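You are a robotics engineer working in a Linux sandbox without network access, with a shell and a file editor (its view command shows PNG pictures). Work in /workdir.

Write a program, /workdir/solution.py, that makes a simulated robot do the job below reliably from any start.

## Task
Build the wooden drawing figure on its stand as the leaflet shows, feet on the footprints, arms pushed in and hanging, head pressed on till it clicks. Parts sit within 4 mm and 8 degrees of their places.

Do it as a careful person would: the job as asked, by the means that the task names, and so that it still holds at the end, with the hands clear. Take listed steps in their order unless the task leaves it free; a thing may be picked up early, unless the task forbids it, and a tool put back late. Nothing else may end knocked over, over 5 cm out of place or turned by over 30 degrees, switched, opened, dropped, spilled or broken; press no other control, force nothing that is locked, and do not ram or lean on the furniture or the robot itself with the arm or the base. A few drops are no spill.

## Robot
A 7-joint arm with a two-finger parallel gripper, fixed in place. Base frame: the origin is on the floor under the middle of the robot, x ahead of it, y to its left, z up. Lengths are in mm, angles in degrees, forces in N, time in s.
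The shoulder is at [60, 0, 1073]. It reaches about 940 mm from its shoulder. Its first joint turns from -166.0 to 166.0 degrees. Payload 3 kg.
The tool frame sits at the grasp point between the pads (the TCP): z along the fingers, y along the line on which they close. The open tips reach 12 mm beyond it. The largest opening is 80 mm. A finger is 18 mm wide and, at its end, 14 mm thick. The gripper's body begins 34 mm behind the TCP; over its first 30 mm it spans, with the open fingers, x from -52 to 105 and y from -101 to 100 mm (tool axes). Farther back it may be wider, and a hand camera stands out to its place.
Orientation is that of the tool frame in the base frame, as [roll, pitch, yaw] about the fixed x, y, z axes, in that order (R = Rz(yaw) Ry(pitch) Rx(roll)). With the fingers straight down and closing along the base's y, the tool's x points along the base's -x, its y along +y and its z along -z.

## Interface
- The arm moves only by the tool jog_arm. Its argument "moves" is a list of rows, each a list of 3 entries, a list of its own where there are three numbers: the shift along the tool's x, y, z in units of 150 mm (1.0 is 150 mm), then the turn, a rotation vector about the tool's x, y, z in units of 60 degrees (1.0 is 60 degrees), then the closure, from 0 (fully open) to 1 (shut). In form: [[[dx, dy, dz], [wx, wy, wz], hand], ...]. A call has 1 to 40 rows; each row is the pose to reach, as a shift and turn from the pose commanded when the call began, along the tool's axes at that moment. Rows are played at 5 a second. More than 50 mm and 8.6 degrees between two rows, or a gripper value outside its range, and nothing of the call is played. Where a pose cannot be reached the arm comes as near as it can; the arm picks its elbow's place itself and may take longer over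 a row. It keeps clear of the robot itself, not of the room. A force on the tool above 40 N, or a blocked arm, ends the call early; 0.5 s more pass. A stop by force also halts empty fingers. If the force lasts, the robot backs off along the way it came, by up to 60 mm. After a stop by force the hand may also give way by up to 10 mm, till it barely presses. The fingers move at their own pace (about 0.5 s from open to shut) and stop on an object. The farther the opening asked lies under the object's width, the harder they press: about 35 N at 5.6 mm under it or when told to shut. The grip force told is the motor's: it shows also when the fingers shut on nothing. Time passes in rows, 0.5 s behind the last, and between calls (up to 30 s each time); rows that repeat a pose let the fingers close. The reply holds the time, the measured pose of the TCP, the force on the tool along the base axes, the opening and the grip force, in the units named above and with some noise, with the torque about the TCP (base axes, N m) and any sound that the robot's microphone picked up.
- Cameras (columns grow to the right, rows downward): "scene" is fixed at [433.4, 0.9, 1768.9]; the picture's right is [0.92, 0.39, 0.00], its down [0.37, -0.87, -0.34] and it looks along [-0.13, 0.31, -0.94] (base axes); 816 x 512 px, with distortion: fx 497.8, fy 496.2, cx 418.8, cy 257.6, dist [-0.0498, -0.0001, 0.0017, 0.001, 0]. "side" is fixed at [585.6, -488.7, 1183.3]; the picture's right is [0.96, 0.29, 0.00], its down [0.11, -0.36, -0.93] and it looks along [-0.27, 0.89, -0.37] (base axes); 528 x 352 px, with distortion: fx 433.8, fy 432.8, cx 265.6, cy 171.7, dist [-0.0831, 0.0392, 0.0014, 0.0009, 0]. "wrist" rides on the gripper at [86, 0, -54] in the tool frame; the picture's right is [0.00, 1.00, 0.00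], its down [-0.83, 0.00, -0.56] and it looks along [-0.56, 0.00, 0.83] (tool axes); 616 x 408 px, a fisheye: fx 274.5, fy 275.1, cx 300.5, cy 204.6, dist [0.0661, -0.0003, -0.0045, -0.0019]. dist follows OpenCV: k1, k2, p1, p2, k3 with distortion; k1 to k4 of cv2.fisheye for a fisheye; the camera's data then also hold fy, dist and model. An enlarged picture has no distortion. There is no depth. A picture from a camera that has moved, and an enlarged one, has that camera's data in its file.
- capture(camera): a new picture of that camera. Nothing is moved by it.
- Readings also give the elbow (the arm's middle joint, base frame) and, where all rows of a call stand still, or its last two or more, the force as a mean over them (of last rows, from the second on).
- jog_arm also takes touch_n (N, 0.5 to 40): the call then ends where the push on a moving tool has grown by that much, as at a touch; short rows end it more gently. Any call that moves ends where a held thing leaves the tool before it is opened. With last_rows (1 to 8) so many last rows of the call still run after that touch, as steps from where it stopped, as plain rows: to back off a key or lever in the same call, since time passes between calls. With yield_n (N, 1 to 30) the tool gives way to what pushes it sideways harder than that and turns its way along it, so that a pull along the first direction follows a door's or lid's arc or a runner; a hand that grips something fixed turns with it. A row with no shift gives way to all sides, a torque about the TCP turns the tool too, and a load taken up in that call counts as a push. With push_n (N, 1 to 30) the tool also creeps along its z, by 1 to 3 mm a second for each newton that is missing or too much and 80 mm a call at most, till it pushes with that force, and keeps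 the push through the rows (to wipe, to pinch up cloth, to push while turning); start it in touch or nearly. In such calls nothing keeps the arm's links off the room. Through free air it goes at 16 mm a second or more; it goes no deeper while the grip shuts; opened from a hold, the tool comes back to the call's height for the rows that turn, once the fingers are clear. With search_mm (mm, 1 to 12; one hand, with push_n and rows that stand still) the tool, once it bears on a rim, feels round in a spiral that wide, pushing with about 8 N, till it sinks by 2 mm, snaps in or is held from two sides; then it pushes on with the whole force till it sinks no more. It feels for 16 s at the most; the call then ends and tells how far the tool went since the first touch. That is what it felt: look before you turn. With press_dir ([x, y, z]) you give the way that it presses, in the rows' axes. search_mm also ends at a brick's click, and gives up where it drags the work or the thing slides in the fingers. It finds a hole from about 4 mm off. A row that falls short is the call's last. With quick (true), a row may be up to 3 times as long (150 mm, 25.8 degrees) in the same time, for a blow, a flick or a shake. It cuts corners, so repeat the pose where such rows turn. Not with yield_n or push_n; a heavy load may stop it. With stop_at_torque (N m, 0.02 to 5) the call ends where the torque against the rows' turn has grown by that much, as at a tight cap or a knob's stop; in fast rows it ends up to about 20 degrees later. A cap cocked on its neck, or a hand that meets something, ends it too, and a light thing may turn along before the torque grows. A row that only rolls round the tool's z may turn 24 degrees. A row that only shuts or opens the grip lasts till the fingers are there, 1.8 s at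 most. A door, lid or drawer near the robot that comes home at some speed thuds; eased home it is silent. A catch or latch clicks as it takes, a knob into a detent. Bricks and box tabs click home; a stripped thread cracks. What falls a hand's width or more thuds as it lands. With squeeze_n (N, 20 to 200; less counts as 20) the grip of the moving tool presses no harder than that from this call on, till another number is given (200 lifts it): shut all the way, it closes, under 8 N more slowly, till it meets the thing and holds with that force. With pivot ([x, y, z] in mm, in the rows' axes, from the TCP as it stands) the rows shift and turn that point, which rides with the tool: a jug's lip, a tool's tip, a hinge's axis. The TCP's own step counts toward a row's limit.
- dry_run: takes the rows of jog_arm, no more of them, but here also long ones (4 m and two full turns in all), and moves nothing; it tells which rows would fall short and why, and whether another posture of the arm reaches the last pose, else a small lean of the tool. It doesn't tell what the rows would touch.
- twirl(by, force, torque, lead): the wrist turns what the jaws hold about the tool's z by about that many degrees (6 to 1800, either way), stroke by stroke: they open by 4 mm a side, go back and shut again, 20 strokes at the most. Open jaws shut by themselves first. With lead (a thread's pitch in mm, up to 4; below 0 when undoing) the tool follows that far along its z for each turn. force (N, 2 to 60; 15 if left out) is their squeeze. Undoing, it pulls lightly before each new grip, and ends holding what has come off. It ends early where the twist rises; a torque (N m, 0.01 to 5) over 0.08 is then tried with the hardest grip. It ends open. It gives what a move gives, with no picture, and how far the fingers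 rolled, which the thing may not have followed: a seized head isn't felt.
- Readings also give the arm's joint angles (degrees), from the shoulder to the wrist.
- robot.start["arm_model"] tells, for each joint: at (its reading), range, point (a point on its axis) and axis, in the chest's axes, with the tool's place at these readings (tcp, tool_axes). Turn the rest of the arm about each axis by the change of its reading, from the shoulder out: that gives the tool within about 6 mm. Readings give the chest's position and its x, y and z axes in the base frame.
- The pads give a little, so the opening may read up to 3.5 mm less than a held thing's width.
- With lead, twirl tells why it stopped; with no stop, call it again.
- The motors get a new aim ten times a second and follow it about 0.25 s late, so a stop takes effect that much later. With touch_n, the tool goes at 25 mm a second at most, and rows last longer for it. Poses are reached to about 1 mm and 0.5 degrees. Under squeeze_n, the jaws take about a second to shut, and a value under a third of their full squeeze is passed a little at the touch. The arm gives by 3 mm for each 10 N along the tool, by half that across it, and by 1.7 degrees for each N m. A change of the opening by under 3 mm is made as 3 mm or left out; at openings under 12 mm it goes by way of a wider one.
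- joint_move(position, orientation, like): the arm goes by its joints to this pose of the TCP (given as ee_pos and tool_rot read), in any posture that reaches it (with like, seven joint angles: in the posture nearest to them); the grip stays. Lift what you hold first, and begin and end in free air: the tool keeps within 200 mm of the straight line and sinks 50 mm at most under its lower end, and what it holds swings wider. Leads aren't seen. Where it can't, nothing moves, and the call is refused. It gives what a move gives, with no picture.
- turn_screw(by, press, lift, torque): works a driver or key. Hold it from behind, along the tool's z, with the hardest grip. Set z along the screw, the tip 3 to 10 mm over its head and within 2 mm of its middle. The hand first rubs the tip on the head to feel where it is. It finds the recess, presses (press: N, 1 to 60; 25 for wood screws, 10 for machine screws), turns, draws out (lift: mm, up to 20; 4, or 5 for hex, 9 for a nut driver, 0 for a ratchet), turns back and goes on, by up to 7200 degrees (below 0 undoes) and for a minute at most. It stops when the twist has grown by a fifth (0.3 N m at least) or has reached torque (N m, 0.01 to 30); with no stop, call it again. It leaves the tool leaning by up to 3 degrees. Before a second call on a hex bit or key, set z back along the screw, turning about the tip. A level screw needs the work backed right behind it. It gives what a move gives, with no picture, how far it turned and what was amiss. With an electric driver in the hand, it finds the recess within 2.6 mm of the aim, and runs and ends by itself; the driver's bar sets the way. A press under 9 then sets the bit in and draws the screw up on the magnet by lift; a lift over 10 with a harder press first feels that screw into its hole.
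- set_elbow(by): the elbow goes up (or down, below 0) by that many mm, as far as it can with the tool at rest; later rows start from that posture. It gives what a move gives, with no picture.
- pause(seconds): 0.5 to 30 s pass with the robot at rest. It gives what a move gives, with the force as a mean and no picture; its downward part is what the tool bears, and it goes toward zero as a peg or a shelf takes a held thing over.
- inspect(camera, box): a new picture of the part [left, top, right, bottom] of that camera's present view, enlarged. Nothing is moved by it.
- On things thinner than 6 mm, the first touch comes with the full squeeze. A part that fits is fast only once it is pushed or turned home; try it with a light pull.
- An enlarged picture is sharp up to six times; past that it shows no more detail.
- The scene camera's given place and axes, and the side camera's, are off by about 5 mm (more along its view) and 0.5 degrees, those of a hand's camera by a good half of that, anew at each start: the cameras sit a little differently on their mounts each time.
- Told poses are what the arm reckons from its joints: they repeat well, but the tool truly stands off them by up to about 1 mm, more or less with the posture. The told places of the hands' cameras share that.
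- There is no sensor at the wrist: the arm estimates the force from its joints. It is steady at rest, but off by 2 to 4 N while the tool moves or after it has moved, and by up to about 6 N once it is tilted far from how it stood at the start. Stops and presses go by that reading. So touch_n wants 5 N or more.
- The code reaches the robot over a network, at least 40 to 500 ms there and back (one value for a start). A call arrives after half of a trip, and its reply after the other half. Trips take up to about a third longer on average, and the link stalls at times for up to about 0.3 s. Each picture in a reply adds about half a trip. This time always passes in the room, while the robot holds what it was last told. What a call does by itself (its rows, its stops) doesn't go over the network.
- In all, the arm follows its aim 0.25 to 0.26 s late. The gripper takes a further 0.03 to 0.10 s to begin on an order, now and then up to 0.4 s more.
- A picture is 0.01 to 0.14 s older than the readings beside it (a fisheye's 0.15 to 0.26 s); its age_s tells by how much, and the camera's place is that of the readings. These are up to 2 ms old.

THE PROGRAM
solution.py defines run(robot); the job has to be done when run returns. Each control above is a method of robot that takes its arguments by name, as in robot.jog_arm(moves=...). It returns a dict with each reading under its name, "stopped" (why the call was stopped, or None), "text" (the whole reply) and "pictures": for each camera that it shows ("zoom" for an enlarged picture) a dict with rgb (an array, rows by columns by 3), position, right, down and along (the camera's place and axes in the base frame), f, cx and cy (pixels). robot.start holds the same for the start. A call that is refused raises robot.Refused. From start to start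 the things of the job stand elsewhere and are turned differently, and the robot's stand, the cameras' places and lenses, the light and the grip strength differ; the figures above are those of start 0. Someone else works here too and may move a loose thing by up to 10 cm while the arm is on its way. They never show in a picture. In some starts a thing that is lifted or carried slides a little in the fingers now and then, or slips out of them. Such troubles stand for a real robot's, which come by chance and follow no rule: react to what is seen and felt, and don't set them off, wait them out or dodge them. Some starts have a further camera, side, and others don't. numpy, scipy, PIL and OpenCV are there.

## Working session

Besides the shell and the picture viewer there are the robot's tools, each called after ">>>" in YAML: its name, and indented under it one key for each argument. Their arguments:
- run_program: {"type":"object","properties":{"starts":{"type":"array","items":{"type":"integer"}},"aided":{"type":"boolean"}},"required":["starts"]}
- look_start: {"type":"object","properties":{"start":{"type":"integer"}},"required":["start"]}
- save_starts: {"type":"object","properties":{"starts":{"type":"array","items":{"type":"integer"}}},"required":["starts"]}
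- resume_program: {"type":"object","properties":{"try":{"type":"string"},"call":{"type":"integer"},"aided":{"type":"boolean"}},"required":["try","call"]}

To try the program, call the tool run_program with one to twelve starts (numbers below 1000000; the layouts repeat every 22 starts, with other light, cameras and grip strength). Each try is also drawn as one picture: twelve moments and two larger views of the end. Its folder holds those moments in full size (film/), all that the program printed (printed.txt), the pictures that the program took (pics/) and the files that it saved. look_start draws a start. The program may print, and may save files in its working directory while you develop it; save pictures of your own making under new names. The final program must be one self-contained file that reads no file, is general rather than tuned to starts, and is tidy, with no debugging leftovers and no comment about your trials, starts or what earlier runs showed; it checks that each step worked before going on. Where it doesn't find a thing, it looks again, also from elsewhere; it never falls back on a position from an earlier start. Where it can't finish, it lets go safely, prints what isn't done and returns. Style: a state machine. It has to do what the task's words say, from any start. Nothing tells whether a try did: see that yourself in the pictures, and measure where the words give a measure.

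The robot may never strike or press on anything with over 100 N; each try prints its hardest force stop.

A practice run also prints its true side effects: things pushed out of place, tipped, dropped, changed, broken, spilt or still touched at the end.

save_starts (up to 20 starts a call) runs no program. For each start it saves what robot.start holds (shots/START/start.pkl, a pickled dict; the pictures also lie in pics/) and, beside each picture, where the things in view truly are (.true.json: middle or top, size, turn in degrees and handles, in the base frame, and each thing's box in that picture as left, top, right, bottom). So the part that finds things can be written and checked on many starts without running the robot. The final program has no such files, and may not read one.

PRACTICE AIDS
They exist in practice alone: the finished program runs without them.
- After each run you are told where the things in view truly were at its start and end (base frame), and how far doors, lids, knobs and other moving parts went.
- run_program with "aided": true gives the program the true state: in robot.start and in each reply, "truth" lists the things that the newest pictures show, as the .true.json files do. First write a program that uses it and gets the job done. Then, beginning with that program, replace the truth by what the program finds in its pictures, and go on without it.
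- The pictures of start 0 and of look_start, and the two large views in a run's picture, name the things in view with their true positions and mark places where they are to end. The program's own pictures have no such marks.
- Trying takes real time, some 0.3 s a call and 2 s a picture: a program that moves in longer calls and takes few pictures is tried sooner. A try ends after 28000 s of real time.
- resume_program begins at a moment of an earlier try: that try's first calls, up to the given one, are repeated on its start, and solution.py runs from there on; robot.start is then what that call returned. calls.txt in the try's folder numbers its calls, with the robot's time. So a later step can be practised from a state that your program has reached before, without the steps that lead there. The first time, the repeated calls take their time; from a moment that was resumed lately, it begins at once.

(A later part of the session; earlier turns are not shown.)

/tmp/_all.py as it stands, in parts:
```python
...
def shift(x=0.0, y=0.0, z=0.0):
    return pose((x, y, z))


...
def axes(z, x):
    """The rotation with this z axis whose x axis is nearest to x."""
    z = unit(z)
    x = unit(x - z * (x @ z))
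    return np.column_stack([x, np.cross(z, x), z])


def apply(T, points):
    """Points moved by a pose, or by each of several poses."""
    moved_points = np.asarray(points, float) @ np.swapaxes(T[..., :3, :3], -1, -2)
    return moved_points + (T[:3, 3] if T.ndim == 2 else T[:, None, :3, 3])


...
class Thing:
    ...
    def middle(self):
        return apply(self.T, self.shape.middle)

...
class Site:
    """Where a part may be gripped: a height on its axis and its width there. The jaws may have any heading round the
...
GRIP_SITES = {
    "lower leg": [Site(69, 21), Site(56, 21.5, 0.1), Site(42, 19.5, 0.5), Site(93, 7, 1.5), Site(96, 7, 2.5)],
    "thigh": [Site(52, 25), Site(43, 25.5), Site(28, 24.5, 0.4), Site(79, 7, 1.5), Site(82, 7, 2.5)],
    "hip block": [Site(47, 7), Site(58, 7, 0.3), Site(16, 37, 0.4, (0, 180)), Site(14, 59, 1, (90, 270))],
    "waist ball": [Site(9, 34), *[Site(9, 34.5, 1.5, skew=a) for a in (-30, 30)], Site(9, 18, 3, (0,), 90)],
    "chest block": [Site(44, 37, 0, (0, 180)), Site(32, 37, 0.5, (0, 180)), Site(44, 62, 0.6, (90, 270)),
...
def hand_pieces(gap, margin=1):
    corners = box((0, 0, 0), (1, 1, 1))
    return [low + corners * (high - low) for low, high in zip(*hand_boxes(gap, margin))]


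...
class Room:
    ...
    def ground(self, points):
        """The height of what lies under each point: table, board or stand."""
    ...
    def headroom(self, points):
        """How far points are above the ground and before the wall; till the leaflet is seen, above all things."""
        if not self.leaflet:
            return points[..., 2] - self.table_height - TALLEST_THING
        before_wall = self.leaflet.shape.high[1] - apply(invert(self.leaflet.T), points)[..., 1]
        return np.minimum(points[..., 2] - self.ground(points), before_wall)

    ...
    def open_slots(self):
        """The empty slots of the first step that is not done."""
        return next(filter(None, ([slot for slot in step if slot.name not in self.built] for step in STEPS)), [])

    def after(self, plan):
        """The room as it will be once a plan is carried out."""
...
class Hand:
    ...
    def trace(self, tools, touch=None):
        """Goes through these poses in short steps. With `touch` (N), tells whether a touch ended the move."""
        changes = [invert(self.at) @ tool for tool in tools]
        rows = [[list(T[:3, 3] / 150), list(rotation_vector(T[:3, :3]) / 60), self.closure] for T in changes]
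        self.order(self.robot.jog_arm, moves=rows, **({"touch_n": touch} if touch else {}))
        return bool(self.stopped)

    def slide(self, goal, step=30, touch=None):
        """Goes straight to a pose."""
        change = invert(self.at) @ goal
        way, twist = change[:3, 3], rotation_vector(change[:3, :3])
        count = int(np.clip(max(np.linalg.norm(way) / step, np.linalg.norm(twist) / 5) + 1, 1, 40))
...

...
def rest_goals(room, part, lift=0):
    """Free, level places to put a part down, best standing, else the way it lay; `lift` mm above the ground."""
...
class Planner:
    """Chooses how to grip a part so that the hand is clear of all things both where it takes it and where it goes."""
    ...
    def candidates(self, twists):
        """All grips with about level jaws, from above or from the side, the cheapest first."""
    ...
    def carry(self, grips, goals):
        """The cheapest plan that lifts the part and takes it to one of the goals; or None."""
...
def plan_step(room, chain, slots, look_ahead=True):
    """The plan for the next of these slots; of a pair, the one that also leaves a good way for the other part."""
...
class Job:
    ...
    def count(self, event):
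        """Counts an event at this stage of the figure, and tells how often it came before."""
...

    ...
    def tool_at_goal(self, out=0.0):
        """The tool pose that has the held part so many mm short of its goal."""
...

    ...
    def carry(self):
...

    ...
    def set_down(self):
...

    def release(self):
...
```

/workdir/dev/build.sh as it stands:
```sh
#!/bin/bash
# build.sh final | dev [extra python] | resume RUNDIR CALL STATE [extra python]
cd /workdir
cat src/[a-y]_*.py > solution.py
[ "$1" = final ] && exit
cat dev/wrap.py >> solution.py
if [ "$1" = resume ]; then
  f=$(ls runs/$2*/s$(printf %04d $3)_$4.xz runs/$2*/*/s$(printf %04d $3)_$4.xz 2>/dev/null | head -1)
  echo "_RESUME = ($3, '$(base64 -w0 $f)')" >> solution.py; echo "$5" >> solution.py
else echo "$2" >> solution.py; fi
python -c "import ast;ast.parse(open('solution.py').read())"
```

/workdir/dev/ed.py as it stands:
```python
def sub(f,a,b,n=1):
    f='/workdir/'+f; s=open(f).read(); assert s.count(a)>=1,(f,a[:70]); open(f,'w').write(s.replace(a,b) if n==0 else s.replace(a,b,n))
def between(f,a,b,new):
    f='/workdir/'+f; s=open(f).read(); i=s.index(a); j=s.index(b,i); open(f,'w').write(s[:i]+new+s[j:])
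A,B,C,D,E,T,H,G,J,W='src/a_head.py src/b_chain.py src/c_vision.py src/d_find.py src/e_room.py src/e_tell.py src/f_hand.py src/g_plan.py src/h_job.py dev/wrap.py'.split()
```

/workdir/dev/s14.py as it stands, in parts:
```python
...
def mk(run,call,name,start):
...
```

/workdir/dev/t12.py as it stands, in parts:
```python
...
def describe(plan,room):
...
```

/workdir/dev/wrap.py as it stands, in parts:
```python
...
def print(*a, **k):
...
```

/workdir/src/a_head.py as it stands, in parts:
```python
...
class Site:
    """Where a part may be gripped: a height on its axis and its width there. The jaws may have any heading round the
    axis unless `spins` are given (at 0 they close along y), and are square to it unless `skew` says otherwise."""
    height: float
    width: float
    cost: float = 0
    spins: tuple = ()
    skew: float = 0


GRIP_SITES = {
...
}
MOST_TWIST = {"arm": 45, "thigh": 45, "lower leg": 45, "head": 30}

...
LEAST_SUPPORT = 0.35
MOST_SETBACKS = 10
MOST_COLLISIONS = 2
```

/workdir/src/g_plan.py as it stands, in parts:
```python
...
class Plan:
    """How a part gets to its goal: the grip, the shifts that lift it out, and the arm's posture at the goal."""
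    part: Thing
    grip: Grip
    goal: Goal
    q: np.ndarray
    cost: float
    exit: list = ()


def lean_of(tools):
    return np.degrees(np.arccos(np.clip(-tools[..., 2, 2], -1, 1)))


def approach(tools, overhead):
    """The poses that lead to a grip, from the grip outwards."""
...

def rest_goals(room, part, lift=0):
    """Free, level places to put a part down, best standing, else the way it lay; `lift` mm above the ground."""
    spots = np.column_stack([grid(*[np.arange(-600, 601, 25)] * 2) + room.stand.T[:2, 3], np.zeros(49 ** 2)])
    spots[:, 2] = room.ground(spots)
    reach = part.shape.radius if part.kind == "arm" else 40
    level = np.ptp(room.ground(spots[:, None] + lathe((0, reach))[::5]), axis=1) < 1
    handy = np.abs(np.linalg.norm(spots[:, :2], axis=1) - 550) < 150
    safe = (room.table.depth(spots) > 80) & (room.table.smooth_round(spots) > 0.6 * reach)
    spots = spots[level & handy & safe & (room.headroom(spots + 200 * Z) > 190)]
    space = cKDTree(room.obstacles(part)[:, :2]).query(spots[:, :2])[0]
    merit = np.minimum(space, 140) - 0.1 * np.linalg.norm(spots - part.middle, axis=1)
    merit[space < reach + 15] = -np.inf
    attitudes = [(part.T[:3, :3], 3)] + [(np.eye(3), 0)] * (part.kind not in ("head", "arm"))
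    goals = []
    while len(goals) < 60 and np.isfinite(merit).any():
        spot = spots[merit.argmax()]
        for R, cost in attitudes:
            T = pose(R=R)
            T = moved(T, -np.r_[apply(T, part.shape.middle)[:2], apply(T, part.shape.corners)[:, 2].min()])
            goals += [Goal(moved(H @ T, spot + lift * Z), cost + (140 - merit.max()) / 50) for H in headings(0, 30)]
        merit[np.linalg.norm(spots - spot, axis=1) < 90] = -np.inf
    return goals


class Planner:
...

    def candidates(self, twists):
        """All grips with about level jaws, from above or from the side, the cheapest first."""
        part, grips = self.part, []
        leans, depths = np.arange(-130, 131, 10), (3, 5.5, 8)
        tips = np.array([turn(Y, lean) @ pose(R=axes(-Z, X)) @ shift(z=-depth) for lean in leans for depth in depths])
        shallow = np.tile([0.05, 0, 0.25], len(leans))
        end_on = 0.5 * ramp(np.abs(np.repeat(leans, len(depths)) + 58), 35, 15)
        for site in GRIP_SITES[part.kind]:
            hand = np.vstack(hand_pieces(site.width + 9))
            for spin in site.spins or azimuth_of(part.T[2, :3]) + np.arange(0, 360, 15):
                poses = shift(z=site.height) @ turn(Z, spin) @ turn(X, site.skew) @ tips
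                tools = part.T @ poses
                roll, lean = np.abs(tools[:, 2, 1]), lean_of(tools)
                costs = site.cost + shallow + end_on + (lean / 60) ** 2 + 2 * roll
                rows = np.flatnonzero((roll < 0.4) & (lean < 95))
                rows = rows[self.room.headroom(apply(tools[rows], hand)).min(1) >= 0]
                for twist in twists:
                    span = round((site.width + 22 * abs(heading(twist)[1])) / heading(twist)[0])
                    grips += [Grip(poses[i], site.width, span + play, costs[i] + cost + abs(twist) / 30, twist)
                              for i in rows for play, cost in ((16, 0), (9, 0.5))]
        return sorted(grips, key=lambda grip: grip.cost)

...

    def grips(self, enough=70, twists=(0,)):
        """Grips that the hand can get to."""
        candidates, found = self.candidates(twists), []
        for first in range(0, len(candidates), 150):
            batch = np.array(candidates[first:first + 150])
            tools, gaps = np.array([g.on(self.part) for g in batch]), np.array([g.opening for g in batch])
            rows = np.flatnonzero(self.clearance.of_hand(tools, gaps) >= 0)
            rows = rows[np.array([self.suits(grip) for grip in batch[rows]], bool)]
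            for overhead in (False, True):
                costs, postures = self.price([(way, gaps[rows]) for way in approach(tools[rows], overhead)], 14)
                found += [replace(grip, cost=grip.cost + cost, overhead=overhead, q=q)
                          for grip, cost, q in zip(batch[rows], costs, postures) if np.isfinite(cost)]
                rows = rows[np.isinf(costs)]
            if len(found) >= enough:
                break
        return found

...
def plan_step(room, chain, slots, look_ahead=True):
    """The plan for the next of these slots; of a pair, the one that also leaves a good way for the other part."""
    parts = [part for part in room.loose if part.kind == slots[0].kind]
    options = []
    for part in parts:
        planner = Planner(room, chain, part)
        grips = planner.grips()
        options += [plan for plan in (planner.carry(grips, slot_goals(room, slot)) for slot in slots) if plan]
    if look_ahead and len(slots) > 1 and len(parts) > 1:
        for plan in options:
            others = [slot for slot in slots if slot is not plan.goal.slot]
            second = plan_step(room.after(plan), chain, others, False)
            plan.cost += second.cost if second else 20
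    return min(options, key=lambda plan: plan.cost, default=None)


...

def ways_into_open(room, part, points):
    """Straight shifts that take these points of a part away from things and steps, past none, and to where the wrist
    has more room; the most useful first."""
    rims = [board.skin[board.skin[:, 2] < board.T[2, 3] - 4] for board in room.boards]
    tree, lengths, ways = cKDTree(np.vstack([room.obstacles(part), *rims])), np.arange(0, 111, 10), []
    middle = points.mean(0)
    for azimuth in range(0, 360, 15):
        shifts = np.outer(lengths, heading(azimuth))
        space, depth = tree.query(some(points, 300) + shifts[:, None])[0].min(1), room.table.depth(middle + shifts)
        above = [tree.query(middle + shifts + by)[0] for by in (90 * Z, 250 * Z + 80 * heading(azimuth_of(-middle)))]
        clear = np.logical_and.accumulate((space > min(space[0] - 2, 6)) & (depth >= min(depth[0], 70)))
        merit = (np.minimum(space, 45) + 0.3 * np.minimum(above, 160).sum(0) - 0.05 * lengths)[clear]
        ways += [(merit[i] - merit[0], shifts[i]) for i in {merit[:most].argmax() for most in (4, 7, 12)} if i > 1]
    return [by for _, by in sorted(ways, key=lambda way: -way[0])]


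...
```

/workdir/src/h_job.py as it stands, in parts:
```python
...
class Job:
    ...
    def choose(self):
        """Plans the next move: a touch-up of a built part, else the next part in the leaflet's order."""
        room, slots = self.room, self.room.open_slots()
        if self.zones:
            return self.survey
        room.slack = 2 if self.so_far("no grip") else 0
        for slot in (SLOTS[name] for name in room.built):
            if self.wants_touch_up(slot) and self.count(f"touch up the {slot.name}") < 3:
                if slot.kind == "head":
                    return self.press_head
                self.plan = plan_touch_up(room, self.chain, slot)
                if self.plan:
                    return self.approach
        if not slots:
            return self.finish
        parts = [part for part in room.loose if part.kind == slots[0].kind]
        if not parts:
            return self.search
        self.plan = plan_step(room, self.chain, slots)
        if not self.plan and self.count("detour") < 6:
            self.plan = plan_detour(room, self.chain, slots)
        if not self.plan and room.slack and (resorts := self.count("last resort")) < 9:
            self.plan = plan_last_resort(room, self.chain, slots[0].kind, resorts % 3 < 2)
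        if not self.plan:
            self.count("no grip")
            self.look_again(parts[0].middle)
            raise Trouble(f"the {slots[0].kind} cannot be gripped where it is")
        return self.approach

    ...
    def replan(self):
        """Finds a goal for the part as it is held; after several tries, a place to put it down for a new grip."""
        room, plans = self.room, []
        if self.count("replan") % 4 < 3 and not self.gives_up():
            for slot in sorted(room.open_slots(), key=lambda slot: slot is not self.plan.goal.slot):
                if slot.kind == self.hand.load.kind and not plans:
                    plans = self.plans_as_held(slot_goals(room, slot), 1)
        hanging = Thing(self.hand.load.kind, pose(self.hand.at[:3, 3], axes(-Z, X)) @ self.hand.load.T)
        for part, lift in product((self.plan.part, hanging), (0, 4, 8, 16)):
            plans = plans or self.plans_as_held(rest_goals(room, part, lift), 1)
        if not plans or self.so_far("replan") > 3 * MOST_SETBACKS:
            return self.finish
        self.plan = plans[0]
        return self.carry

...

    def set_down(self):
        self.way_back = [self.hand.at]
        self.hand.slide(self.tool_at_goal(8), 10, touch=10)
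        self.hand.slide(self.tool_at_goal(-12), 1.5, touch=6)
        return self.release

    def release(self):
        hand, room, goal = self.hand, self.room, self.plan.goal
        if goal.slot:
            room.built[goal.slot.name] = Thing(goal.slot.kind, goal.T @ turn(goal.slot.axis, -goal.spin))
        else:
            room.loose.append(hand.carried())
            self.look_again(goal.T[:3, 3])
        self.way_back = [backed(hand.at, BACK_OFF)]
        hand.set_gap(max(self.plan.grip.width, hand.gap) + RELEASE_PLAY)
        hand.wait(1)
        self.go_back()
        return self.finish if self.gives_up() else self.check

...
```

```bash
cd /workdir; cat > /tmp/e2.py <<'EOF'
exec(open('/workdir/dev/ed.py').read())
sub(A,'''    axis unless `spins` are given (at 0 they close along y), and are square to it unless `skew` says otherwise."""
''','''    axis unless `spins` are given (at 0 they close along y), and are square to it unless `skew` says otherwise.
    The place lies `aside` of the axis along x."""
''')
sub(A,'''    skew: float = 0
''','''    skew: float = 0
    aside: float = 0
''')
sub(A,'''MOST_TWIST =''','''ARM_PEG_SITES = [Site(0, 7, 0, (90,), 90, 20), Site(0, 7, 0, (270,), -90, 20)]
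MOST_TWIST =''')
sub(A,'MOST_SETBACKS = 10','AWKWARD_COST = 6.5\nMOST_SETBACKS = 16')
sub(G,'''    exit: list = ()

''','''    exit: list = ()

    @property
    def awkward(self):
        """Whether an arm would have to go in raised high, or out of the camera's sight."""
        return self.part.kind == "arm" and self.cost > AWKWARD_COST

''')
between(G,'def rest_goals(','    spots = np.column_stack','''def rest_goals(room, part, lift=0, attitudes=None):
    """Free, level places to put a part down, `lift` mm above the ground, in one of these (rotation, cost); by default
    best standing, else the way it lay."""
''')
sub(G,'''    attitudes = [(part.T[:3, :3], 3)] + [(np.eye(3), 0)] * (part.kind not in ("head", "arm"))
    goals = []
    while len(goals) < 60 and''','''    attitudes = attitudes or [(part.T[:3, :3], 3)] + [(np.eye(3), 0)] * (part.kind not in ("head", "arm"))
    goals = []
    while len(goals) < 12 * max(5, 3 * len(attitudes)) and''')
sub(G,'def candidates(self, twists):','def candidates(self, twists, sites):')
sub(G,'for site in GRIP_SITES[part.kind]:','for site in sites or GRIP_SITES[part.kind]:')
sub(G,'shift(z=site.height) @','shift(site.aside, 0, site.height) @')
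sub(G,'def grips(self, enough=70, twists=(0,)):','def grips(self, enough=70, twists=(0,), sites=None):')
sub(G,'self.candidates(twists), []','self.candidates(twists, sites), []')
between(G,'    if look_ahead and len(slots)','def ways_into_open','''
    def rank(plan):
        cost = plan.cost + 20 * plan.awkward
        if look_ahead and len(slots) > 1 and len(parts) > 1:
            second = plan_step(room.after(plan), chain, [slot for slot in slots if slot is not plan.goal.slot], False)
            cost += min(second.cost, 12) if second else 12
        return cost

    return min(options, key=rank, default=None)


def detours(room, chain, kind):
    """Plans that put a part of this kind, or else one that is in its way, down elsewhere. An arm that lies on its
    back is first taken by its peg and laid on its side, its hand touching down first."""
    wanted = [part for part in room.loose if part.kind == kind]
    distances = {part: min(np.linalg.norm(part.middle - other.middle) for other in wanted) for part in room.loose}
    for part in sorted((part for part in room.loose if distances[part] < 140), key=distances.get):
        planner = Planner(room, chain, part)
        for side in (1, -1) if part.kind == "arm" and part.T[2, 0] > 0.8 else ():
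            sideways = [(axes((-0.2, side, rise), X).T, 20 * rise) for rise in (0.1, 0.17, 0.24, 0.32)]
            if plan := planner.carry(planner.grips(sites=ARM_PEG_SITES), rest_goals(room, part, 0, sideways)):
                yield plan
        most = MOST_TWIST.get(part.kind, 0) * (abs(part.T[2, 2]) < 0.5)
        grips = planner.grips(25, range(-most, most + 1, 15))
        goals = rest_goals(room, part)
        while plan := planner.carry(grips, goals):
            yield plan
            goals = [goal for goal in goals if np.trace(goal.T[:3, :3].T @ plan.goal.T[:3, :3]) < 1.5]


def plan_detour(room, chain, slots, fallback):
    """The first detour after which one of the slots is easily filled; else the fallback, or the first detour after
    which one can be filled at all; or None."""
    for plan in detours(room, chain, slots[0].kind):
        step = plan_step(room.after(plan), chain, slots, False)
        if step and not step.awkward:
            return plan
        fallback = fallback or step and plan
    return fallback


''')
sub(J,'''        if not self.plan and self.count("detour") < 6:
            self.plan = plan_detour(room, self.chain, slots)
''','''        if (not self.plan or self.plan.awkward) and self.count("detour") < 8:
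            self.plan = plan_detour(room, self.chain, slots, self.plan)
''')
sub(J,'self.count("replan") % 4 < 3','self.count("replan") % 3 < 2')
between(J,'    def set_down(self):','    def release(self):','''    def set_down(self):
        """Lowers the part till it is felt to rest, or till the hand's body is just above the ground."""
        hand = self.hand
        self.way_back = [hand.at]
        spare = self.room.headroom(apply(self.tool_at_goal(), np.vstack(hand_pieces(hand.gap, 0.5)[6:]))).min()
        hand.slide(self.tool_at_goal(8), 10, touch=10)
        hand.slide(self.tool_at_goal(-min(12, spare)), 1.5, touch=6)
        return self.release

''')
EOF
python /tmp/e2.py; cd dev; cat > s38.py <<'EOF'
from s14 import *
for run,call,st in (('047_start33',710,11),('047_start34',840,12),('047_start35',788,13),('047_start35',1082,13),('047_start35',1260,13)):
    d,h,P=mk(run,call,'choose',st); room=d['room']; slots=room.open_slots(); t=time.time()
    print(run,call,[(p.middle.round().tolist(),p.T[2,:3].round(2).tolist()) for p in room.loose],[s.name for s in slots],room.slack)
    plan=plan_step(room,h.chain,slots); print('  direct',plan and describe(plan,room),round(time.time()-t))
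    if not plan or plan.awkward:
        p=plan_detour(room,h.chain,slots,plan); print('  detour',p and describe(p,room),p and p.goal.T[2].round(2),round(time.time()-t))
        if p and not p.goal.slot: s=plan_step(room.after(p),h.chain,slots,False); print('  then',describe(s,room))
EOF
python s38.py
```

```text
047_start33 710 [([585.0, 251.0, 758.0], [0.25, 0.97, 0.01])] ['right arm'] 0
  direct right arm       tilt  90 cost 10.66 | tcp z -53.6 lean  80 open 14/30 | pick lean 10 | place lean 37 from   65 cam down spin -45 | exit (array([  0.,   0., 120.]), 0, False) 1
  detour REST arm        tilt  90 cost  3.51 | tcp z -42.6 lean  80 open 16/32 | pick lean 10 | place lean 10 from   48 cam up spin 0 | exit (array([ 0.,  0., 60.]), 0, False) [  0.25   0.97   0.01 758.4 ] 3
  then right arm       tilt  90 cost  3.88 | tcp z -59.0 lean 120 open 14/30 | pick lean 30 | place lean 33 from   66 cam up spin -90 | exit (array([ 0.,  0., 50.]), 0, False)
047_start34 840 [([641.0, 100.0, 763.0], [0.93, 0.35, 0.05])] ['left arm'] 2
  direct left arm        tilt  87 cost 11.70 | tcp z -88.0 lean  90 open 12/28 | pick lean  3 | place lean 70 from -176 cam down spin -75 | exit (array([ 0.,  0., 50.]), 0, False) 1
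  detour REST arm        tilt  87 cost  3.01 | tcp z   0.0 lean  90 open 7/23 | pick lean 29 | place lean 52 from  -38 cam up spin 0 | exit (array([ 0.,  0., 50.]), 0, False) [ -0.2    0.98   0.1  767.56] 2
  then left arm        tilt  84 cost  1.84 | tcp z -53.1 lean  70 open 14/30 | pick lean 14 | place lean 46 from  -76 cam up spin -25 | exit (array([ 0.,  0., 50.]), 0, False)
047_start35 788 [([585.0, 237.0, 764.0], [0.96, 0.27, 0.04]), ([688.0, 173.0, 752.0], [-0.61, 0.8, 0.03])] ['right arm', 'left arm'] 0
  direct right arm       tilt  88 cost  2.15 | tcp z -41.3 lean  70 open 16/32 | pick lean 18 | place lean 45 from  144 cam up spin -35 | exit (array([ 0.,  0., 50.]), 0, False) 6
047_start35 1082 [([517.0, 222.0, 764.0], [0.95, 0.31, 0.04])] ['right arm'] 2
  direct right arm       tilt  88 cost 10.18 | tcp z -77.4 lean 100 open 14/30 | pick lean 12 | place lean 76 from   15 cam down spin -75 | exit (array([ 0.,  0., 50.]), 0, False) 1
  detour REST arm        tilt  88 cost  3.17 | tcp z   0.0 lean  90 open 7/23 | pick lean 32 | place lean 52 from   62 cam up spin 0 | exit (array([ 0.,  0., 90.]), 0, False) [ -0.2    0.98   0.1  767.75] 3
  then right arm       tilt  84 cost  1.72 | tcp z -53.1 lean  70 open 14/30 | pick lean 14 | place lean 36 from  108 cam up spin -35 | exit (array([ 0.,  0., 50.]), 0, False)
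047_start35 1260 [([573.0, 171.0, 765.0], [1.0, -0.03, 0.09])] ['right arm'] 2
  direct right arm       tilt  85 cost 12.04 | tcp z -67.4 lean 100 open 14/30 | pick lean 15 | place lean 88 from  -10 cam - spin 90 | exit (array([ 0.,  0., 50.]), 0, False) 1
  detour REST arm        tilt  85 cost  8.09 | tcp z   0.0 lean  90 open 7/23 | pick lean 38 | place lean 63 from   14 cam up spin 0 | exit (array([ 0.,  0., 50.]), 0, False) [ -0.19  -0.94   0.3  792.08] 4
  then right arm       tilt  73 cost  1.83 | tcp z -64.1 lean  70 open 14/30 | pick lean  3 | place lean 46 from -105 cam up spin 25 | exit (array([ 0.,  0., 60.]), 0, False)
```

```bash
cd /workdir; awk 'length>120' src/*.py; dev/build.sh resume 047_start34 840 choose
```

```text
(no output)
```

>>> resume_program:
  try: "047_start34"
  call: 840

```text
start 34: the program ran to its end; ended at 2471 s after 921 calls; force stops 0; side effects: none; picture: runs/048_start34/film.png
truly, at the start (base frame, mm): figure stand middle [463.0, 385.0, 761.0], turned -47.0 degrees; wooden lower leg middle [171.0, 565.0, 799.0], turned 52.0 degrees; wooden thigh middle [42.0, 711.0, 753.0], turned -101.0 degrees; wooden arm middle [610.0, 249.0, 756.0], turned 156.0 degrees; wooden lower leg middle [233.0, 629.0, 799.0], turned -70.0 degrees; wooden thigh middle [326.0, 699.0, 791.0], turned -108.0 degrees; wooden arm middle [809.0, 238.0, 752.0], turned -16.0 degrees; wooden hip block middle [685.0, 171.0, 784.0], turned -60.0 degrees; wooden waist ball middle [130.0, 536.0, 758.0], turned 139.0 degrees; wooden chest block middle [555.0, 153.0, 786.0], turned 148.0 degrees; wooden head middle [736.0, 110.0, 762.0], turned -121.0 degrees; body parts board middle [666.0, 189.0, 820.0], turned -46.0 degrees
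truly, at the end (base frame, mm): figure stand middle [463.0, 385.0, 761.0], turned -47.0 degrees; wooden lower leg middle [466.0, 365.0, 812.0], turned -47.0 degrees; wooden thigh middle [475.0, 373.0, 888.0], turned 143.0 degrees; wooden arm middle [442.0, 409.0, 954.0], turned -48.0 degrees; wooden lower leg middle [443.0, 389.0, 812.0], turned -46.0 degrees; wooden thigh middle [451.0, 398.0, 888.0], turned -34.0 degrees; wooden arm middle [612.0, 133.0, 764.0], turned -102.0 degrees; wooden hip block middle [464.0, 386.0, 952.0], turned -46.0 degrees; wooden waist ball middle [463.0, 386.0, 960.0], turned -33.0 degrees; wooden chest block middle [464.0, 386.0, 1006.0], turned 132.0 degrees; wooden head middle [463.0, 386.0, 1057.0], turned -59.0 degrees; body parts board middle [670.0, 190.0, 820.0], turned -46.0 degrees
TROUBLES ['844 approach: something has been moved', '954 carry: the part slipped out of the fingers', '1023 approach: the arm lies otherwise than it seemed', '1103 approach: the arm lies otherwise than it seemed', '1183 approach: the arm lies otherwise than it seemed', '1268 approach: the arm lies otherwise than it seemed', '1350 approach: the arm lies otherwise than it seemed', '1378 check_hold: the arm cannot be made out in the jaws', '1385 check_hold: the arm cannot be made out in the jaws', '1444 approach: the arm lies otherwise than it seemed', '1454 approach: the arm lies otherwise than it seemed', '1464 approach: the arm lies otherwise than it seemed', '1637 check_hold: the arm cannot be made out in the jaws', "1647 align: the part's seat cannot be seen", '1746 check_hold: the arm cannot be made out in the jaws']
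MISFIT {'left lower leg': [-0.3, 0.9], 'right lower leg': [-0.3, 1.5], 'right thigh': [1.1, 0.0], 'left thigh': [-0.2, 0.0], 'hip block': [-1.1, -0.0], 'waist ball': [0.5, 0.0], 'chest block': [1.0, -0.8], 'head': [-0.5, 0.0], 'right arm': [0.1, 0.7]}
Not done: the left arm is not on the figure.
```

```bash
cd /workdir; grep -E "TROUBLE|PLAN|heard|parts|loose|held" runs/048_start34/log.txt | cut -c1-170 | head -90
```

```text
  PLAN REST arm tilt 90 cost 4.23 | z -28.6 open 17/33 tw 0 over | pick lean 10 | place lean 10 from 65 cam up spin 0 | exit [  0.   0. 120.]
  PLAN REST arm tilt 87 cost 3.01 | z 0.0 open 7/23 tw 0 | pick lean 29 | place lean 52 from -38 cam up spin 0 | exit [ 0.  0. 50.]
    loose arm         n1 sup 0.99/99 d [-0.5 -0.5 -0. ] [ 0.  -0.  -0.4]
  TROUBLE approach: something has been moved
    parts [('arm', [641, 100, 763], 87)] strays 0
  PLAN REST arm tilt 87 cost 4.03 | z 0.0 open 7/23 tw 0 | pick lean 31 | place lean 52 from -38 cam up spin 0 | exit [ 0.  0. 50.]
    loose arm         n1 sup 0.98/101 d [-0.6 -0.2 -0. ] [-0.  -0.  -0.4]
    loose arm         n2 sup 0.96/328 d [ 0.3  0.2 -0.4] [-0.   0.   0.3]
    held  arm         sup 1.00/195 d [-0.5 -0.5  1.6] [-0.   2.5  0.1] gap 5.8
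    parts [('arm', [641, 110, 757], 87)] strays 0
  PLAN left arm tilt 87 cost 1.84 | z -53.1 open 14/30 tw 0 | pick lean 17 | place lean 47 from -65 cam up spin -25 | exit [ 0.  0. 50.]
    loose arm         n1 sup 0.92/98 d [-1.3  0.1 -0. ] [-0.1 -0.1 -0.7]
    loose arm         n2 sup 0.94/379 d [ 1.   0.1 -1.1] [-4.2 -1.6  0.1]
      heard thud call 954
      stopped the held thing left the tool; the commanded pose is now the measured one [0.8, -0.5, 0.7]
  TROUBLE carry: the part slipped out of the fingers
    parts [('arm', [642, 361, 756], 85)] strays 0
  PLAN NUDGE arm by [-43.   0.   0.] lean 0 cost 1.2
    loose arm         n1 sup 0.79/106 d [ -6.3   6.8 -11.9] [-110.3  -77.    10.6]
  TROUBLE approach: the arm lies otherwise than it seemed
  PLAN NUDGE arm by [-28.6  16.5   0. ] lean 15 cost 0.0
    loose arm         n1 sup 0.88/120 d [ 0.5  0.6 -0. ] [ 0.  -0.1  0.7]
    loose arm         n2 sup 0.80/302 d [-0.3  0.   0.1] [ 0.1 -0.3  0.3]
    parts [('arm', [627, 384, 751], 88)] strays 1
  PLAN REST arm tilt 88 cost 4.78 | z -45.0 open 16/47 tw -30 | pick lean 12 | place lean 12 from 44 cam down spin 0 | exit [ 0.  0. 50.]
    loose arm         n1 sup 0.82/109 d [ 0.1 -0.4 -0. ] [ 0.  -0.1  0.6]
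    loose arm         n2 sup 0.93/390 d [ 0.4 -1.5  2.1] [37.2 19.6 -1.4]
  TROUBLE approach: the arm lies otherwise than it seemed
  PLAN REST arm tilt 88 cost 4.80 | z -41.3 open 16/38 tw 15 over | pick lean 18 | place lean 18 from -105 cam up spin 0 | exit [  0.   0. 210.]
    loose arm         n1 sup 0.96/112 d [-0.4  0.  -0. ] [ 0.1 -0.1  0.4]
    loose arm         n2 sup 0.88/322 d [-0.5  0.3 -0.4] [-0.1  0.1 -0.1]
    held  arm         sup 0.90/180 d [-1.9 -0.7 -1. ] [0.1 2.2 1.1] gap 14.0
    parts [('arm', [592, 180, 764], 87)] strays 0
  PLAN NUDGE arm by [-37.2 -21.5   0. ] lean 58 cost 0.0
    loose arm         n1 sup 0.97/117 d [-3.   5.7 -2.3] [-39.3 -21.7   2.9]
  TROUBLE approach: the arm lies otherwise than it seemed
  PLAN NUDGE arm by [-21.5 -37.2   0. ] lean 15 cost 0.8
    loose arm         n1 sup 0.99/104 d [ 0.  -0.7 -0. ] [ 0.1 -0.  -0.6]
    loose arm         n2 sup 0.89/367 d [0.1 0.2 0.4] [-0.1  0.2  0.1]
    parts [('arm', [582, 177, 761], 88)] strays 0
  PLAN left arm tilt 88 cost 7.96 | z -89.4 open 12/28 tw 0 | pick lean 12 | place lean 32 from 130 cam down spin 75 | exit [  0.   0. 150.]
    loose arm         n1 sup 0.85/88 d [  1.9 -10.2 -10.2] [-132.1  -27.7    4.4]
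  TROUBLE approach: the arm lies otherwise than it seemed
  PLAN left arm tilt 88 cost 1.78 | z -43.0 open 16/32 tw 0 | pick lean 8 | place lean 80 from -25 cam up spin 0 | exit [ 0.  0. 50.]
    loose arm         n1 sup 0.81/99 d [-0.1  0.2 -0. ] [-0.   0.2  0.6]
    loose arm         n2 sup 0.74/341 d [-0.4 -0.3 -0.4] [-0.1  0.2 -0.3]
    held  arm         sup 0.95/267 d [ 1.3 -2.5 10.9] [-159.7   -0.3   29.5] gap 14.0
  PLAN REST arm tilt 88 cost 3.96 | z -42.7 open 16/32 tw 0 | pick lean 158 | place lean 0 from -59 cam - spin 0 | exit 
    held  arm         sup 0.98/332 d [ 0.  -0.   0.1] [-0.1 -0.1 -0.1] gap 14.0
    parts [('arm', [643, 107, 763], 86)] strays 0
  PLAN REST arm tilt 86 cost 9.17 | z 0.0 open 7/23 tw 0 over | pick lean 59 | place lean 44 from -6 cam down spin 0 | exit [ 0.  0. 50.]
    loose arm         n1 sup 0.97/97 d [-5.7  1.7 -2.5] [-22.9 -38.6   3.3]
  TROUBLE approach: the arm lies otherwise than it seemed
  PLAN left arm tilt 86 cost 10.80 | z -66.0 open 14/30 tw 0 over | pick lean 4 | place lean 51 from 152 cam down spin 60 | exit [ 0.  0. 50.]
    loose arm         n1 sup 0.92/109 d [ 0.1 -0.  -0. ] [0.1 0.1 0.3]
    loose arm         n2 sup 0.77/324 d [-0.6  0.3  0.4] [ 0.4  0.2 -0.2]
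    held  arm         sup 0.79/155 d [ 0.2  0.8 -0.5] [2.6 2.7 0.2] gap 12.6
  TROUBLE check_hold: the arm cannot be made out in the jaws
  PLAN left arm tilt 87 cost 11.66 | z -65.9 open 14/30 tw 0 over | pick lean 6 | place lean 49 from 162 cam down spin 75 | exit 
    held  arm         sup 0.70/166 d [ 0.4 -0.4 -0.9] [-0.  -1.   0.1] gap 12.6
  TROUBLE check_hold: the arm cannot be made out in the jaws
  PLAN REST arm tilt 87 cost 3.58 | z -65.5 open 14/30 tw 0 over | pick lean 5 | place lean 5 from 70 cam down spin 0 | exit 
    held  arm         sup 0.84/160 d [ 0.2 -0.2 -0.7] [-0.9 -0.  -0. ] gap 12.6
    parts [('arm', [637, 106, 764], 88)] strays 0
  PLAN left arm tilt 88 cost 10.15 | z -77.4 open 14/30 tw 0 | pick lean 12 | place lean 79 from 165 cam down spin 75 | exit [ 0.  0. 50.]
    loose arm         n1 sup 0.87/92 d [ -0.8  -4.1 -15.5] [179.8  -3.   -7.5]
  TROUBLE approach: the arm lies otherwise than it seemed
  PLAN left arm tilt 88 cost 1.84 | z -55.0 open 14/30 tw 0 | pick lean 2 | place lean 90 from -16 cam up spin 0 | exit [ 0.  0. 50.]
    loose arm         n1 sup 0.88/120 d [ 1.5  8.6 11.8] [134.9  -2.2  -5.5]
  TROUBLE approach: the arm lies otherwise than it seemed
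  PLAN left arm tilt 88 cost 8.58 | z -77.4 open 14/30 tw 0 | pick lean 12 | place lean 32 from 160 cam down spin 90 | exit [ 0.  0. 50.]
    loose arm         n1 sup 0.88/91 d [ -1.3  -8.8 -11.8] [-134.9    2.2    5.5]
  TROUBLE approach: the arm lies otherwise than it seemed
  PLAN left arm tilt 88 cost 1.84 | z -55.0 open 14/30 tw 0 | pick lean 2 | place lean 90 from -16 cam up spin 0 | exit [ 0.  0. 50.]
    loose arm         n1 sup 0.90/108 d [ 0.1 -0.  -0. ] [-0.   0.1  0.2]
    loose arm         n2 sup 0.82/333 d [-0.1  0.3  0.3] [ 0.1 -0.   0.2]
    held  arm         sup 0.92/214 d [-0.5 -1.7 10.3] [-158.6   -0.1   -0.7] gap 13.0
  PLAN REST arm tilt 88 cost 3.84 | z -54.3 open 14/30 tw 0 | pick lean 158 | place lean 0 from -59 cam - spin 0 | exit 
    held  arm         sup 0.95/286 d [-0.2 -0.6 -1.4] [-2.7 -1.   0.1] gap 13.0
    parts [('arm', [599, 180, 764], 86)] strays 0
  PLAN NUDGE arm by [-21.5 -37.2   0. ] lean 30 cost 0.1
    loose arm         n1 sup 0.92/63 d [-0.7  1.2  0. ] [ 0.  -0.  -0.6]
    loose arm         n2 sup 0.96/83 d [ 0.1 -0.   0. ] [ 0.  -0.   0.7]
    parts [('arm', [588, 155, 764], 85)] strays 0
  PLAN left arm tilt 85 cost 12.15 | z -88.0 open 12/28 tw 0 | pick lean 5 | place lean 76 from -177 cam down spin -75 | exit [ 0.  0. 50.]
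    loose arm         n1 sup 0.92/98 d [-0.5 -1.6 -0. ] [ 0.1 -0.1  0.1]
    loose arm         n2 sup 0.83/312 d [ 0.   0.7 -0.4] [ 0.5 -0.4  0.2]
    held  arm         sup 0.78/127 d [ 0.3 -1.  -3.6] [-3.7 -5.7 -0.7] gap 11.2
  TROUBLE check_hold: the arm cannot be made out in the jaws
  PLAN left arm tilt 86 cost 13.46 | z -87.6 open 12/28 tw 0 | pick lean 4 | place lean 78 from 177 cam down spin -75 | exit 
```

```bash
cd /workdir; cat src/e_tell.py; sed -n '/^def resting/,/^def find_parts/p' src/d_find.py | head -80; grep -n "^def \|^class " src/d_find.py src/c_vision.py
```

```text
# ---------------------------------------------------------------------------------------------------- measuring

FINE = (4, 2, 1, 0.5, 0.5)
WIDE = (12, 7, 4, 2, 1, 0.5)


def best_fit(fit_from, guess, other_guesses, rivals=(), enough=GOOD_SUPPORT):
    """The best fit from a guess and its rivals and, if that is poor, from other guesses; repeated while it gains."""
    fits = [fit_from(T, FINE) for T in [guess, *rivals]]
    if max(fit.support for fit in fits) < enough:
        fits += [fit_from(T, WIDE) for T in [guess, *rivals, *other_guesses]]
    fit = max(fits, key=lambda fit: fit.support * fit.seen ** 0.7 * (1.05 if fit is fits[0] else 1))
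    while (again := fit_from(fit.T, FINE)).support > fit.support + 0.03:
        fit = again
    return fit


def rolled(part):
    """The poses that an arm may be mistaken for: only its peg tells them apart."""
    return [part.T @ turn(Z, roll) for roll in (45, 90, 135, 180, -135, -90, -45)] if part.kind == "arm" else []


def reconcile(groups, room):
    """Takes out the arm's small errors: shifts each group of views till all agree on where the figure is."""
    names = [name for name, part in room.built.items() if part.kind != "arm"]
    pieces = [piece for name in names for piece in Thing(SLOTS[name].kind, room.drawn(name)).pieces]
    joint = fit_pose(sum(groups, []), pieces, np.eye(4), doubt(3, 0.3), FINE).T
    for group in groups:
        own = fit_pose(group, pieces, joint, doubt(1.5, 0.01), FINE).T
        for view in group:
            view.T = moved(view.T, (joint - own)[:3, 3])


def masks_of(views, things):
    """For each view, where the hand or one of these things is."""
    pieces = [piece for thing in things for piece in thing.pieces]
    return [view.covered | view.silhouette(pieces, 3) for view in views]


def measure_loose(views, room, part):
    """The fit of a loose part near where it was last seen."""
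    upright = part.T[2, 2] > 0.999
    weight = doubt((4, 4, 0.7 if len(views) > 1 else 0.05), (0.1, 0.1, 5) if upright else (0.5, 0.5, 5))
    hidden = hiding_masks(views, part, room.parts() + [room.hanger] * bool(room.hanger))
    return best_fit(lambda T, reaches: fit_pose(views, part.shape.pieces, T, weight, reaches, hidden=hidden),
                    part.T, [], rolled(part))


def measure_held(view, room, tool, part):
    """The fit of the part in the jaws, which may have slid, turned or rolled between the pads."""
    axis, pivot = part.T[:3, 2], apply(invert(part.T), tool[:3, 3]) * Z
    weight = doubt((1.5, 1, 1.5), (1, 3, 1), tool[:3, :3])
    weight[3:, 3:] = np.linalg.inv(np.linalg.inv(weight[3:, 3:]) + 6 ** 2 * np.outer(axis, axis))
    slid = [moved(turn(tool[:3, 1], angle, tool[:3, 3]) @ part.T @ shift(0, 0, along), -Z * drop)
            for angle in (0, 12, -12, 25, -25, 40, -40) for drop in (0, 9) for along in (0, 15, -15)]
    hidden = masks_of([view], room.parts())
    return best_fit(lambda T, reaches: fit_pose([view], part.shape.pieces, T, weight, (*reaches, 0.5), hidden=hidden,
                                                step=3, pivot=pivot), part.T, slid[1:], rolled(part), SURE_SUPPORT)


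def measure_built(views, room, slot, turning=True):
    """The fit of a built part, which may stand out of its seat or, if `turning`, be turned about its peg."""
    part = room.built[slot.name]
    free = slot.axis ** 2 * (turning and slot.kind not in ROUND)
    weight = doubt((3, 3, 3), (1 if slot.kind == "arm" else 0.1) + 10 * free, part.T[:3, :3])
    hidden = masks_of(views, [other for other in room.parts() + [room.hanger] if other and other is not part])
    turned = [part.T @ turn(slot.axis, a) for a in (15, -15, 30, -30, 50, -50, 75, -75)] if free.any() else []
    return best_fit(lambda T, reaches: fit_pose(views, part.shape.pieces, T, weight, reaches, hidden=hidden,
                                                pivot=np.zeros(3)), part.T, turned, [room.seat(slot)] * turning)


def measure_lean(view, room):
    """The fit of the chest, which gives way sideways as the figure leans."""
    chest, weight = room.built["chest block"], doubt((6, 6, 0.4), (0.3, 0.3, 1.5))
    hidden = masks_of([view], [part for part in room.parts() if part is not chest])
    return best_fit(lambda T, reaches: fit_pose([view], chest.shape.pieces, T, weight, reaches, hidden=hidden),
                    chest.T, [moved(chest.T, by) for by in ring(Z, 6, 6)])


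def measure_footprints(views, room):
    """The fit of the stand, by what shows of its footprints."""
    hidden, weight = masks_of(views, room.parts()), doubt((3, 3, 0.7), (0.01, 0.01, 0.05))
    return best_fit(lambda T, reaches: fit_pose(views, FOOTPRINTS, T, weight, reaches, cream, hidden), room.stand.T, [])


def find_figure(views, room):
    """The pose of the stand, with what is built on it, after it may have been moved; or None."""
    stand = find_stand(views, room.table_height, room.stand.T[:3, 3], 150)
    if not stand or not room.built:
        return stand and stand.T
    pieces = [apply(invert(room.stand.T), piece) for part in room.built.values() for piece in part.pieces]
    upright, weight = pose(stand.T[:3, 3], room.stand.T[:3, :3]), doubt((3, 3, 0.01), (0.001, 0.001, 10))
    upright[2, 3] = room.stand.T[2, 3]
    fit = best_fit(lambda T, reaches: fit_pose(views, pieces, T, weight, reaches), upright,
                   [upright @ turn(Z, yaw) for yaw in range(20, 360, 20)])
    if fit.support > LEAST_SUPPORT:
        return fit.T
    return stand.T if np.linalg.norm((stand.T - room.stand.T)[:2, 3]) > 4 else room.stand.T
def resting_attitudes(kind, up, step, height):
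    """The part at rest in this way on a top of this height, at all headings, with its middle over the origin."""
    shape = SHAPES[kind]
    T = pose(R=axes(up, X if abs(unit(up)[0]) < 0.4 else Z).T)
    middle = apply(T, shape.middle)
    T = moved(T, [-middle[0], -middle[1], -apply(T, shape.corners)[:, 2].min()])
    return [heading_pose @ T for heading_pose in headings(height, step)]


def hiding_masks(views, thing, others):
    """For each view, where the hand or things nearer to the camera hide this thing."""
    masks = []
    for view in views:
        camera = view.T[:3, 3]
        nearer = [o for o in others if np.linalg.norm(o.middle - camera) < np.linalg.norm(thing.middle - camera)]
        masks.append(view.covered | view.silhouette([piece for o in nearer for piece in o.pieces], 2))
    return masks


def wood_share(views, thing):
    """How much of a part's silhouettes shows wood."""
    values = np.concatenate([view.colour_map(wood)[view.silhouette(thing.pieces)] for view in views])
    values = values[~np.isnan(values)]
    return values.mean() if len(values) else 0.0


def overlap(a, b):
    return np.mean(b.shape.distance(apply(invert(b.T) @ a.T, some(a.shape.inside, 150)))[0] < 0)


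def settle(part, room):
    """Sets a part upright if it nearly is, and down on what lies under it."""
    if angle_between(part.T[:3, 2], Z) < (13 if part.kind == "waist ball" else 5):
        part.T = pose(part.middle, axes(Z, part.T[:3, 0])) @ pose(-part.shape.middle)
    part.T = moved(part.T, -Z * np.clip(np.min(part.corners[:, 2] - room.ground(part.corners)), -3, 3))


def shows_strays(view, room):
    """Whether a view shows bright wood where no part is known to be."""
    mm = view.scale(view.on_plane(view.centre[None], room.table_height)[0])
    known = view.silhouette([piece for part in room.loose for piece in part.pieces], round(5 * mm))
    bright = view.rgb[..., 0] > 0.62 * np.median(view.rgb[..., 1])
    strays = ndimage.binary_opening((parts_map(view, room) > 0.6) & bright & ~known, iterations=math.ceil(2.5 * mm))
    return strays.sum() > 120 * mm ** 2


def find_parts(views, room, centre, radius, wanted):
src/d_find.py:5:class Field:
src/d_find.py:52:def headings(height, step, span=360):
src/d_find.py:56:def standing_doubt(along, about):
src/d_find.py:60:def some(points, count):
src/d_find.py:64:def find_stand(views, table_height, centre, radius):
src/d_find.py:81:def find_leaflet(views, table_height, centre):
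src/d_find.py:94:def find_boards(views, table_height, centre, radius, leaflet):
src/d_find.py:108:def find_hanger(views, board):
src/d_find.py:116:class TableTop:
src/d_find.py:144:def parts_map(view, room):
src/d_find.py:159:def resting_attitudes(kind, up, step, height):
src/d_find.py:168:def hiding_masks(views, thing, others):
src/d_find.py:178:def wood_share(views, thing):
src/d_find.py:185:def overlap(a, b):
src/d_find.py:189:def settle(part, room):
src/d_find.py:196:def shows_strays(view, room):
src/d_find.py:205:def find_parts(views, room, centre, radius, wanted):
src/c_vision.py:5:def ramp(x, low, high):
src/c_vision.py:9:def colour_traits(rgb):
src/c_vision.py:15:def wood(rgb):
src/c_vision.py:20:def cream(rgb):
src/c_vision.py:25:def brown(rgb):
src/c_vision.py:29:def green(rgb):
src/c_vision.py:34:def grey(rgb):
src/c_vision.py:39:def dark(rgb):
src/c_vision.py:44:def white_balance(rgb, otherwise):
src/c_vision.py:54:def balanced(rgb, gains):
src/c_vision.py:62:def camera_pose(picture):
src/c_vision.py:67:class View:
src/c_vision.py:178:def doubt(along, about, R=np.eye(3)):
src/c_vision.py:187:class Fit:
src/c_vision.py:193:def edge_equations(view, pieces, about, reach, colour, hidden, step):
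src/c_vision.py:204:def robust_move(rows, weight, away):
src/c_vision.py:215:def fit_pose(views, pieces, guess, weight, reaches, colour=wood, hidden=None, step=5, pivot=None):
src/c_vision.py:235:def fit_mount(views, stand):
```

```bash
cd /workdir; sed -n '/^def find_parts/,$p' src/d_find.py; sed -n '/^def doubt/,/^def fit_mount/p' src/c_vision.py; cd runs/048_start34; ls f*loose* | tr '\n' ' '; python - <<'EOF'
import cv2,glob,numpy as np
F=[glob.glob(f'f{n:04d}_loose*')[0] for n in (1023,1183,1268,1350,1444,1454)]
ims=[cv2.imread(f)[:,:520] for f in F]
cv2.imwrite('/tmp/m.png',np.vstack([np.hstack(ims[:3]),np.hstack(ims[3:])]))
EOF
```

```text
def find_parts(views, room, centre, radius, wanted):
    """The loose parts round a place, at most so many of each kind as `wanted` lists, and the wood left unexplained.

    The room is carved down to the cells that are wood in all views. Each way of resting that fits there is moved
    onto the pictures' edges, and those that meet them best are kept.
    """
    for view in views:
        view.maps[wood] = parts_map(view, room)
    field = Field(views, centre, radius, 95, 3, strict=True)
    heights = room.table_height + np.arange(6, 130, 3)
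    solid = np.array([field.layer(wood, z) > 0.2 for z in heights]) & (room.table.depth(field.cells) > -25)
    where = ndimage.binary_dilation(solid[:14].any(0).reshape(field.side, -1), iterations=2).ravel()
    hanger = [room.hanger] if room.hanger else []
    tops = {room.table_height, room.table_height + 9}
    if np.linalg.norm(room.stand.T[:2, 3] - centre[:2]) < radius:
        tops.add(room.stand.T[2, 3])
    candidates = []
    for kind in set(wanted):
        shape = SHAPES[kind]
        probes = [(some(shape.inside, 50), wood, 0.65), (some(shape.around, 40), wood, -0.35)]
        for up, step in RESTING[kind]:
            attitudes = [T for top in tops for T in resting_attitudes(kind, up, step, top)]
            for T in field.search(probes, attitudes, where, 0.3, 5):
                part = Thing(kind, T)
                hidden = hiding_masks(views, part, hanger)
                fit = fit_pose(views, shape.pieces, T, doubt(5, 12), (7, 4, 2, 1), hidden=hidden, step=4)
                part.T = fit.T
                if fit.support > 0.4 and abs(np.min(part.corners[:, 2] - room.ground(part.corners))) < 6:
                    candidates.append((fit.support + wood_share(views, part), part))
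    parts = []
    for quality, part in sorted(candidates, key=lambda c: -c[0]):
        room_left = sum(other.kind == part.kind for other in parts) < wanted.count(part.kind)
        if quality > 1.5 and room_left and all(max(overlap(part, o), overlap(o, part)) < 0.15 for o in parts):
            parts.append(part)
    for part in parts:
        hidden = hiding_masks(views, part, parts + hanger)
        part.T = fit_pose(views, part.shape.pieces, part.T, doubt(3, 6), (2, 1), hidden=hidden, step=3).T
        settle(part, room)
    level, cell = np.nonzero(ndimage.binary_erosion(solid.reshape(len(solid), field.side, -1)).reshape(solid.shape))
    left = np.column_stack([field.cells[cell], heights[level]])
    for thing in parts + list(room.built.values()) + room.fixtures():
        left = left[cKDTree(thing.skin).query(left)[0] > 22]
    return parts, left
def doubt(along, about, R=np.eye(3)):
    """The weight of a guess of a pose that is this many mm and degrees unsure, along and about the axes R."""
    weight = np.zeros((6, 6))
    weight[:3, :3] = R @ np.diag(np.ones(3) / np.square(along)) @ R.T
    weight[3:, 3:] = R @ np.diag(np.ones(3) / np.square(about)) @ R.T
    return weight


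@dataclass
class Fit:
    T: np.ndarray
    support: float
    seen: int


def edge_equations(view, pieces, about, reach, colour, hidden, step):
    """One row for each outline point: how it moves with the body (6 numbers), its offset from the edge, the edge's
    clearness, and the offsets that count as usual and as right."""
    scale = view.scale(about)
    span = int(np.clip(reach * scale, 3, 70))
    points, normals, offsets, clear = view.match(pieces, span, colour, hidden, step)
    pull, ones = view.pull(points, normals), np.ones(len(points))
    return np.column_stack([pull, np.radians(np.cross(points - about, pull)), offsets, clear,
                            ones * max(0.7, span / 5), ones * max(1.5, 0.3 * scale)])


def robust_move(rows, weight, away):
    """The move that best meets the rows and a guess, heeding stray rows little, and which rows it meets."""
    J, (offsets, clear, spread, tolerance) = rows[:, :-4], rows[:, -4:].T
    move = np.zeros(len(away))
    for widen in (3, 2, 1.4, 1, 1):
        trust = ramp(clear, 0.05, 0.45) / (1 + ((offsets - J @ move) / (spread * widen)) ** 2) ** 1.5
        trust = trust / (2 * spread) ** 2
        move = np.linalg.solve((J.T * trust) @ J + weight, (J.T * trust) @ offsets - weight @ away)
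    return move, (np.abs(offsets - J @ move) < tolerance) & (clear > 0.08)


def fit_pose(views, pieces, guess, weight, reaches, colour=wood, hidden=None, step=5, pivot=None):
    """Moves a body from a guess till its outline lies on the edges in the views, sought within `reaches` (mm).

    The guess's weight holds for the body's middle or for `pivot`. The result's support is the share of the visible
    outline that found an edge.
    """
    hidden = hidden or [view.covered for view in views]
    corners = np.vstack(pieces)
    middle = (corners.min(0) + corners.max(0)) / 2 if pivot is None else pivot
    T, agreed = guess, np.zeros(0)
    for reach in reaches:
        about, placed = apply(T, middle), [apply(T, p) for p in pieces]
        rows = np.vstack([edge_equations(view, placed, about, reach, colour, mask, step)
                          for view, mask in zip(views, hidden)])
        away = np.r_[about - apply(guess, middle), rotation_vector(T[:3, :3] @ guess[:3, :3].T)]
        move, agreed = robust_move(rows, weight, away)
        T = moved(turn(move[3:], 1, about) @ T, move[:3])
    return Fit(T, float(agreed.mean()) if len(agreed) else 0.0, len(agreed))


def fit_mount(views, stand):
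f0844_loose_arm.jpg f0875_loose_arm.jpg f0878_loose_arm.jpg f0942_loose_arm.jpg f0945_loose_arm.jpg f1023_loose_arm.jpg f1031_loose_arm.jpg f1034_loose_arm.jpg f1100_loose_arm.jpg f1103_loose_arm.jpg f1112_loose_arm.jpg f1115_loose_arm.jpg f1183_loose_arm.jpg f1191_loose_arm.jpg f1194_loose_arm.jpg f1268_loose_arm.jpg f1277_loose_arm.jpg f1280_loose_arm.jpg f1350_loose_arm.jpg f1358_loose_arm.jpg f1361_loose_arm.jpg f1444_loose_arm.jpg f1454_loose_arm.jpg f1464_loose_arm.jpg f1474_loose_arm.jpg f1477_loose_arm.jpg f1549_loose_arm.jpg f1552_loose_arm.jpg f1622_loose_arm.jpg f1625_loose_arm.jpg f1730_loose_arm.jpg f1733_loose_arm.jpg 
```

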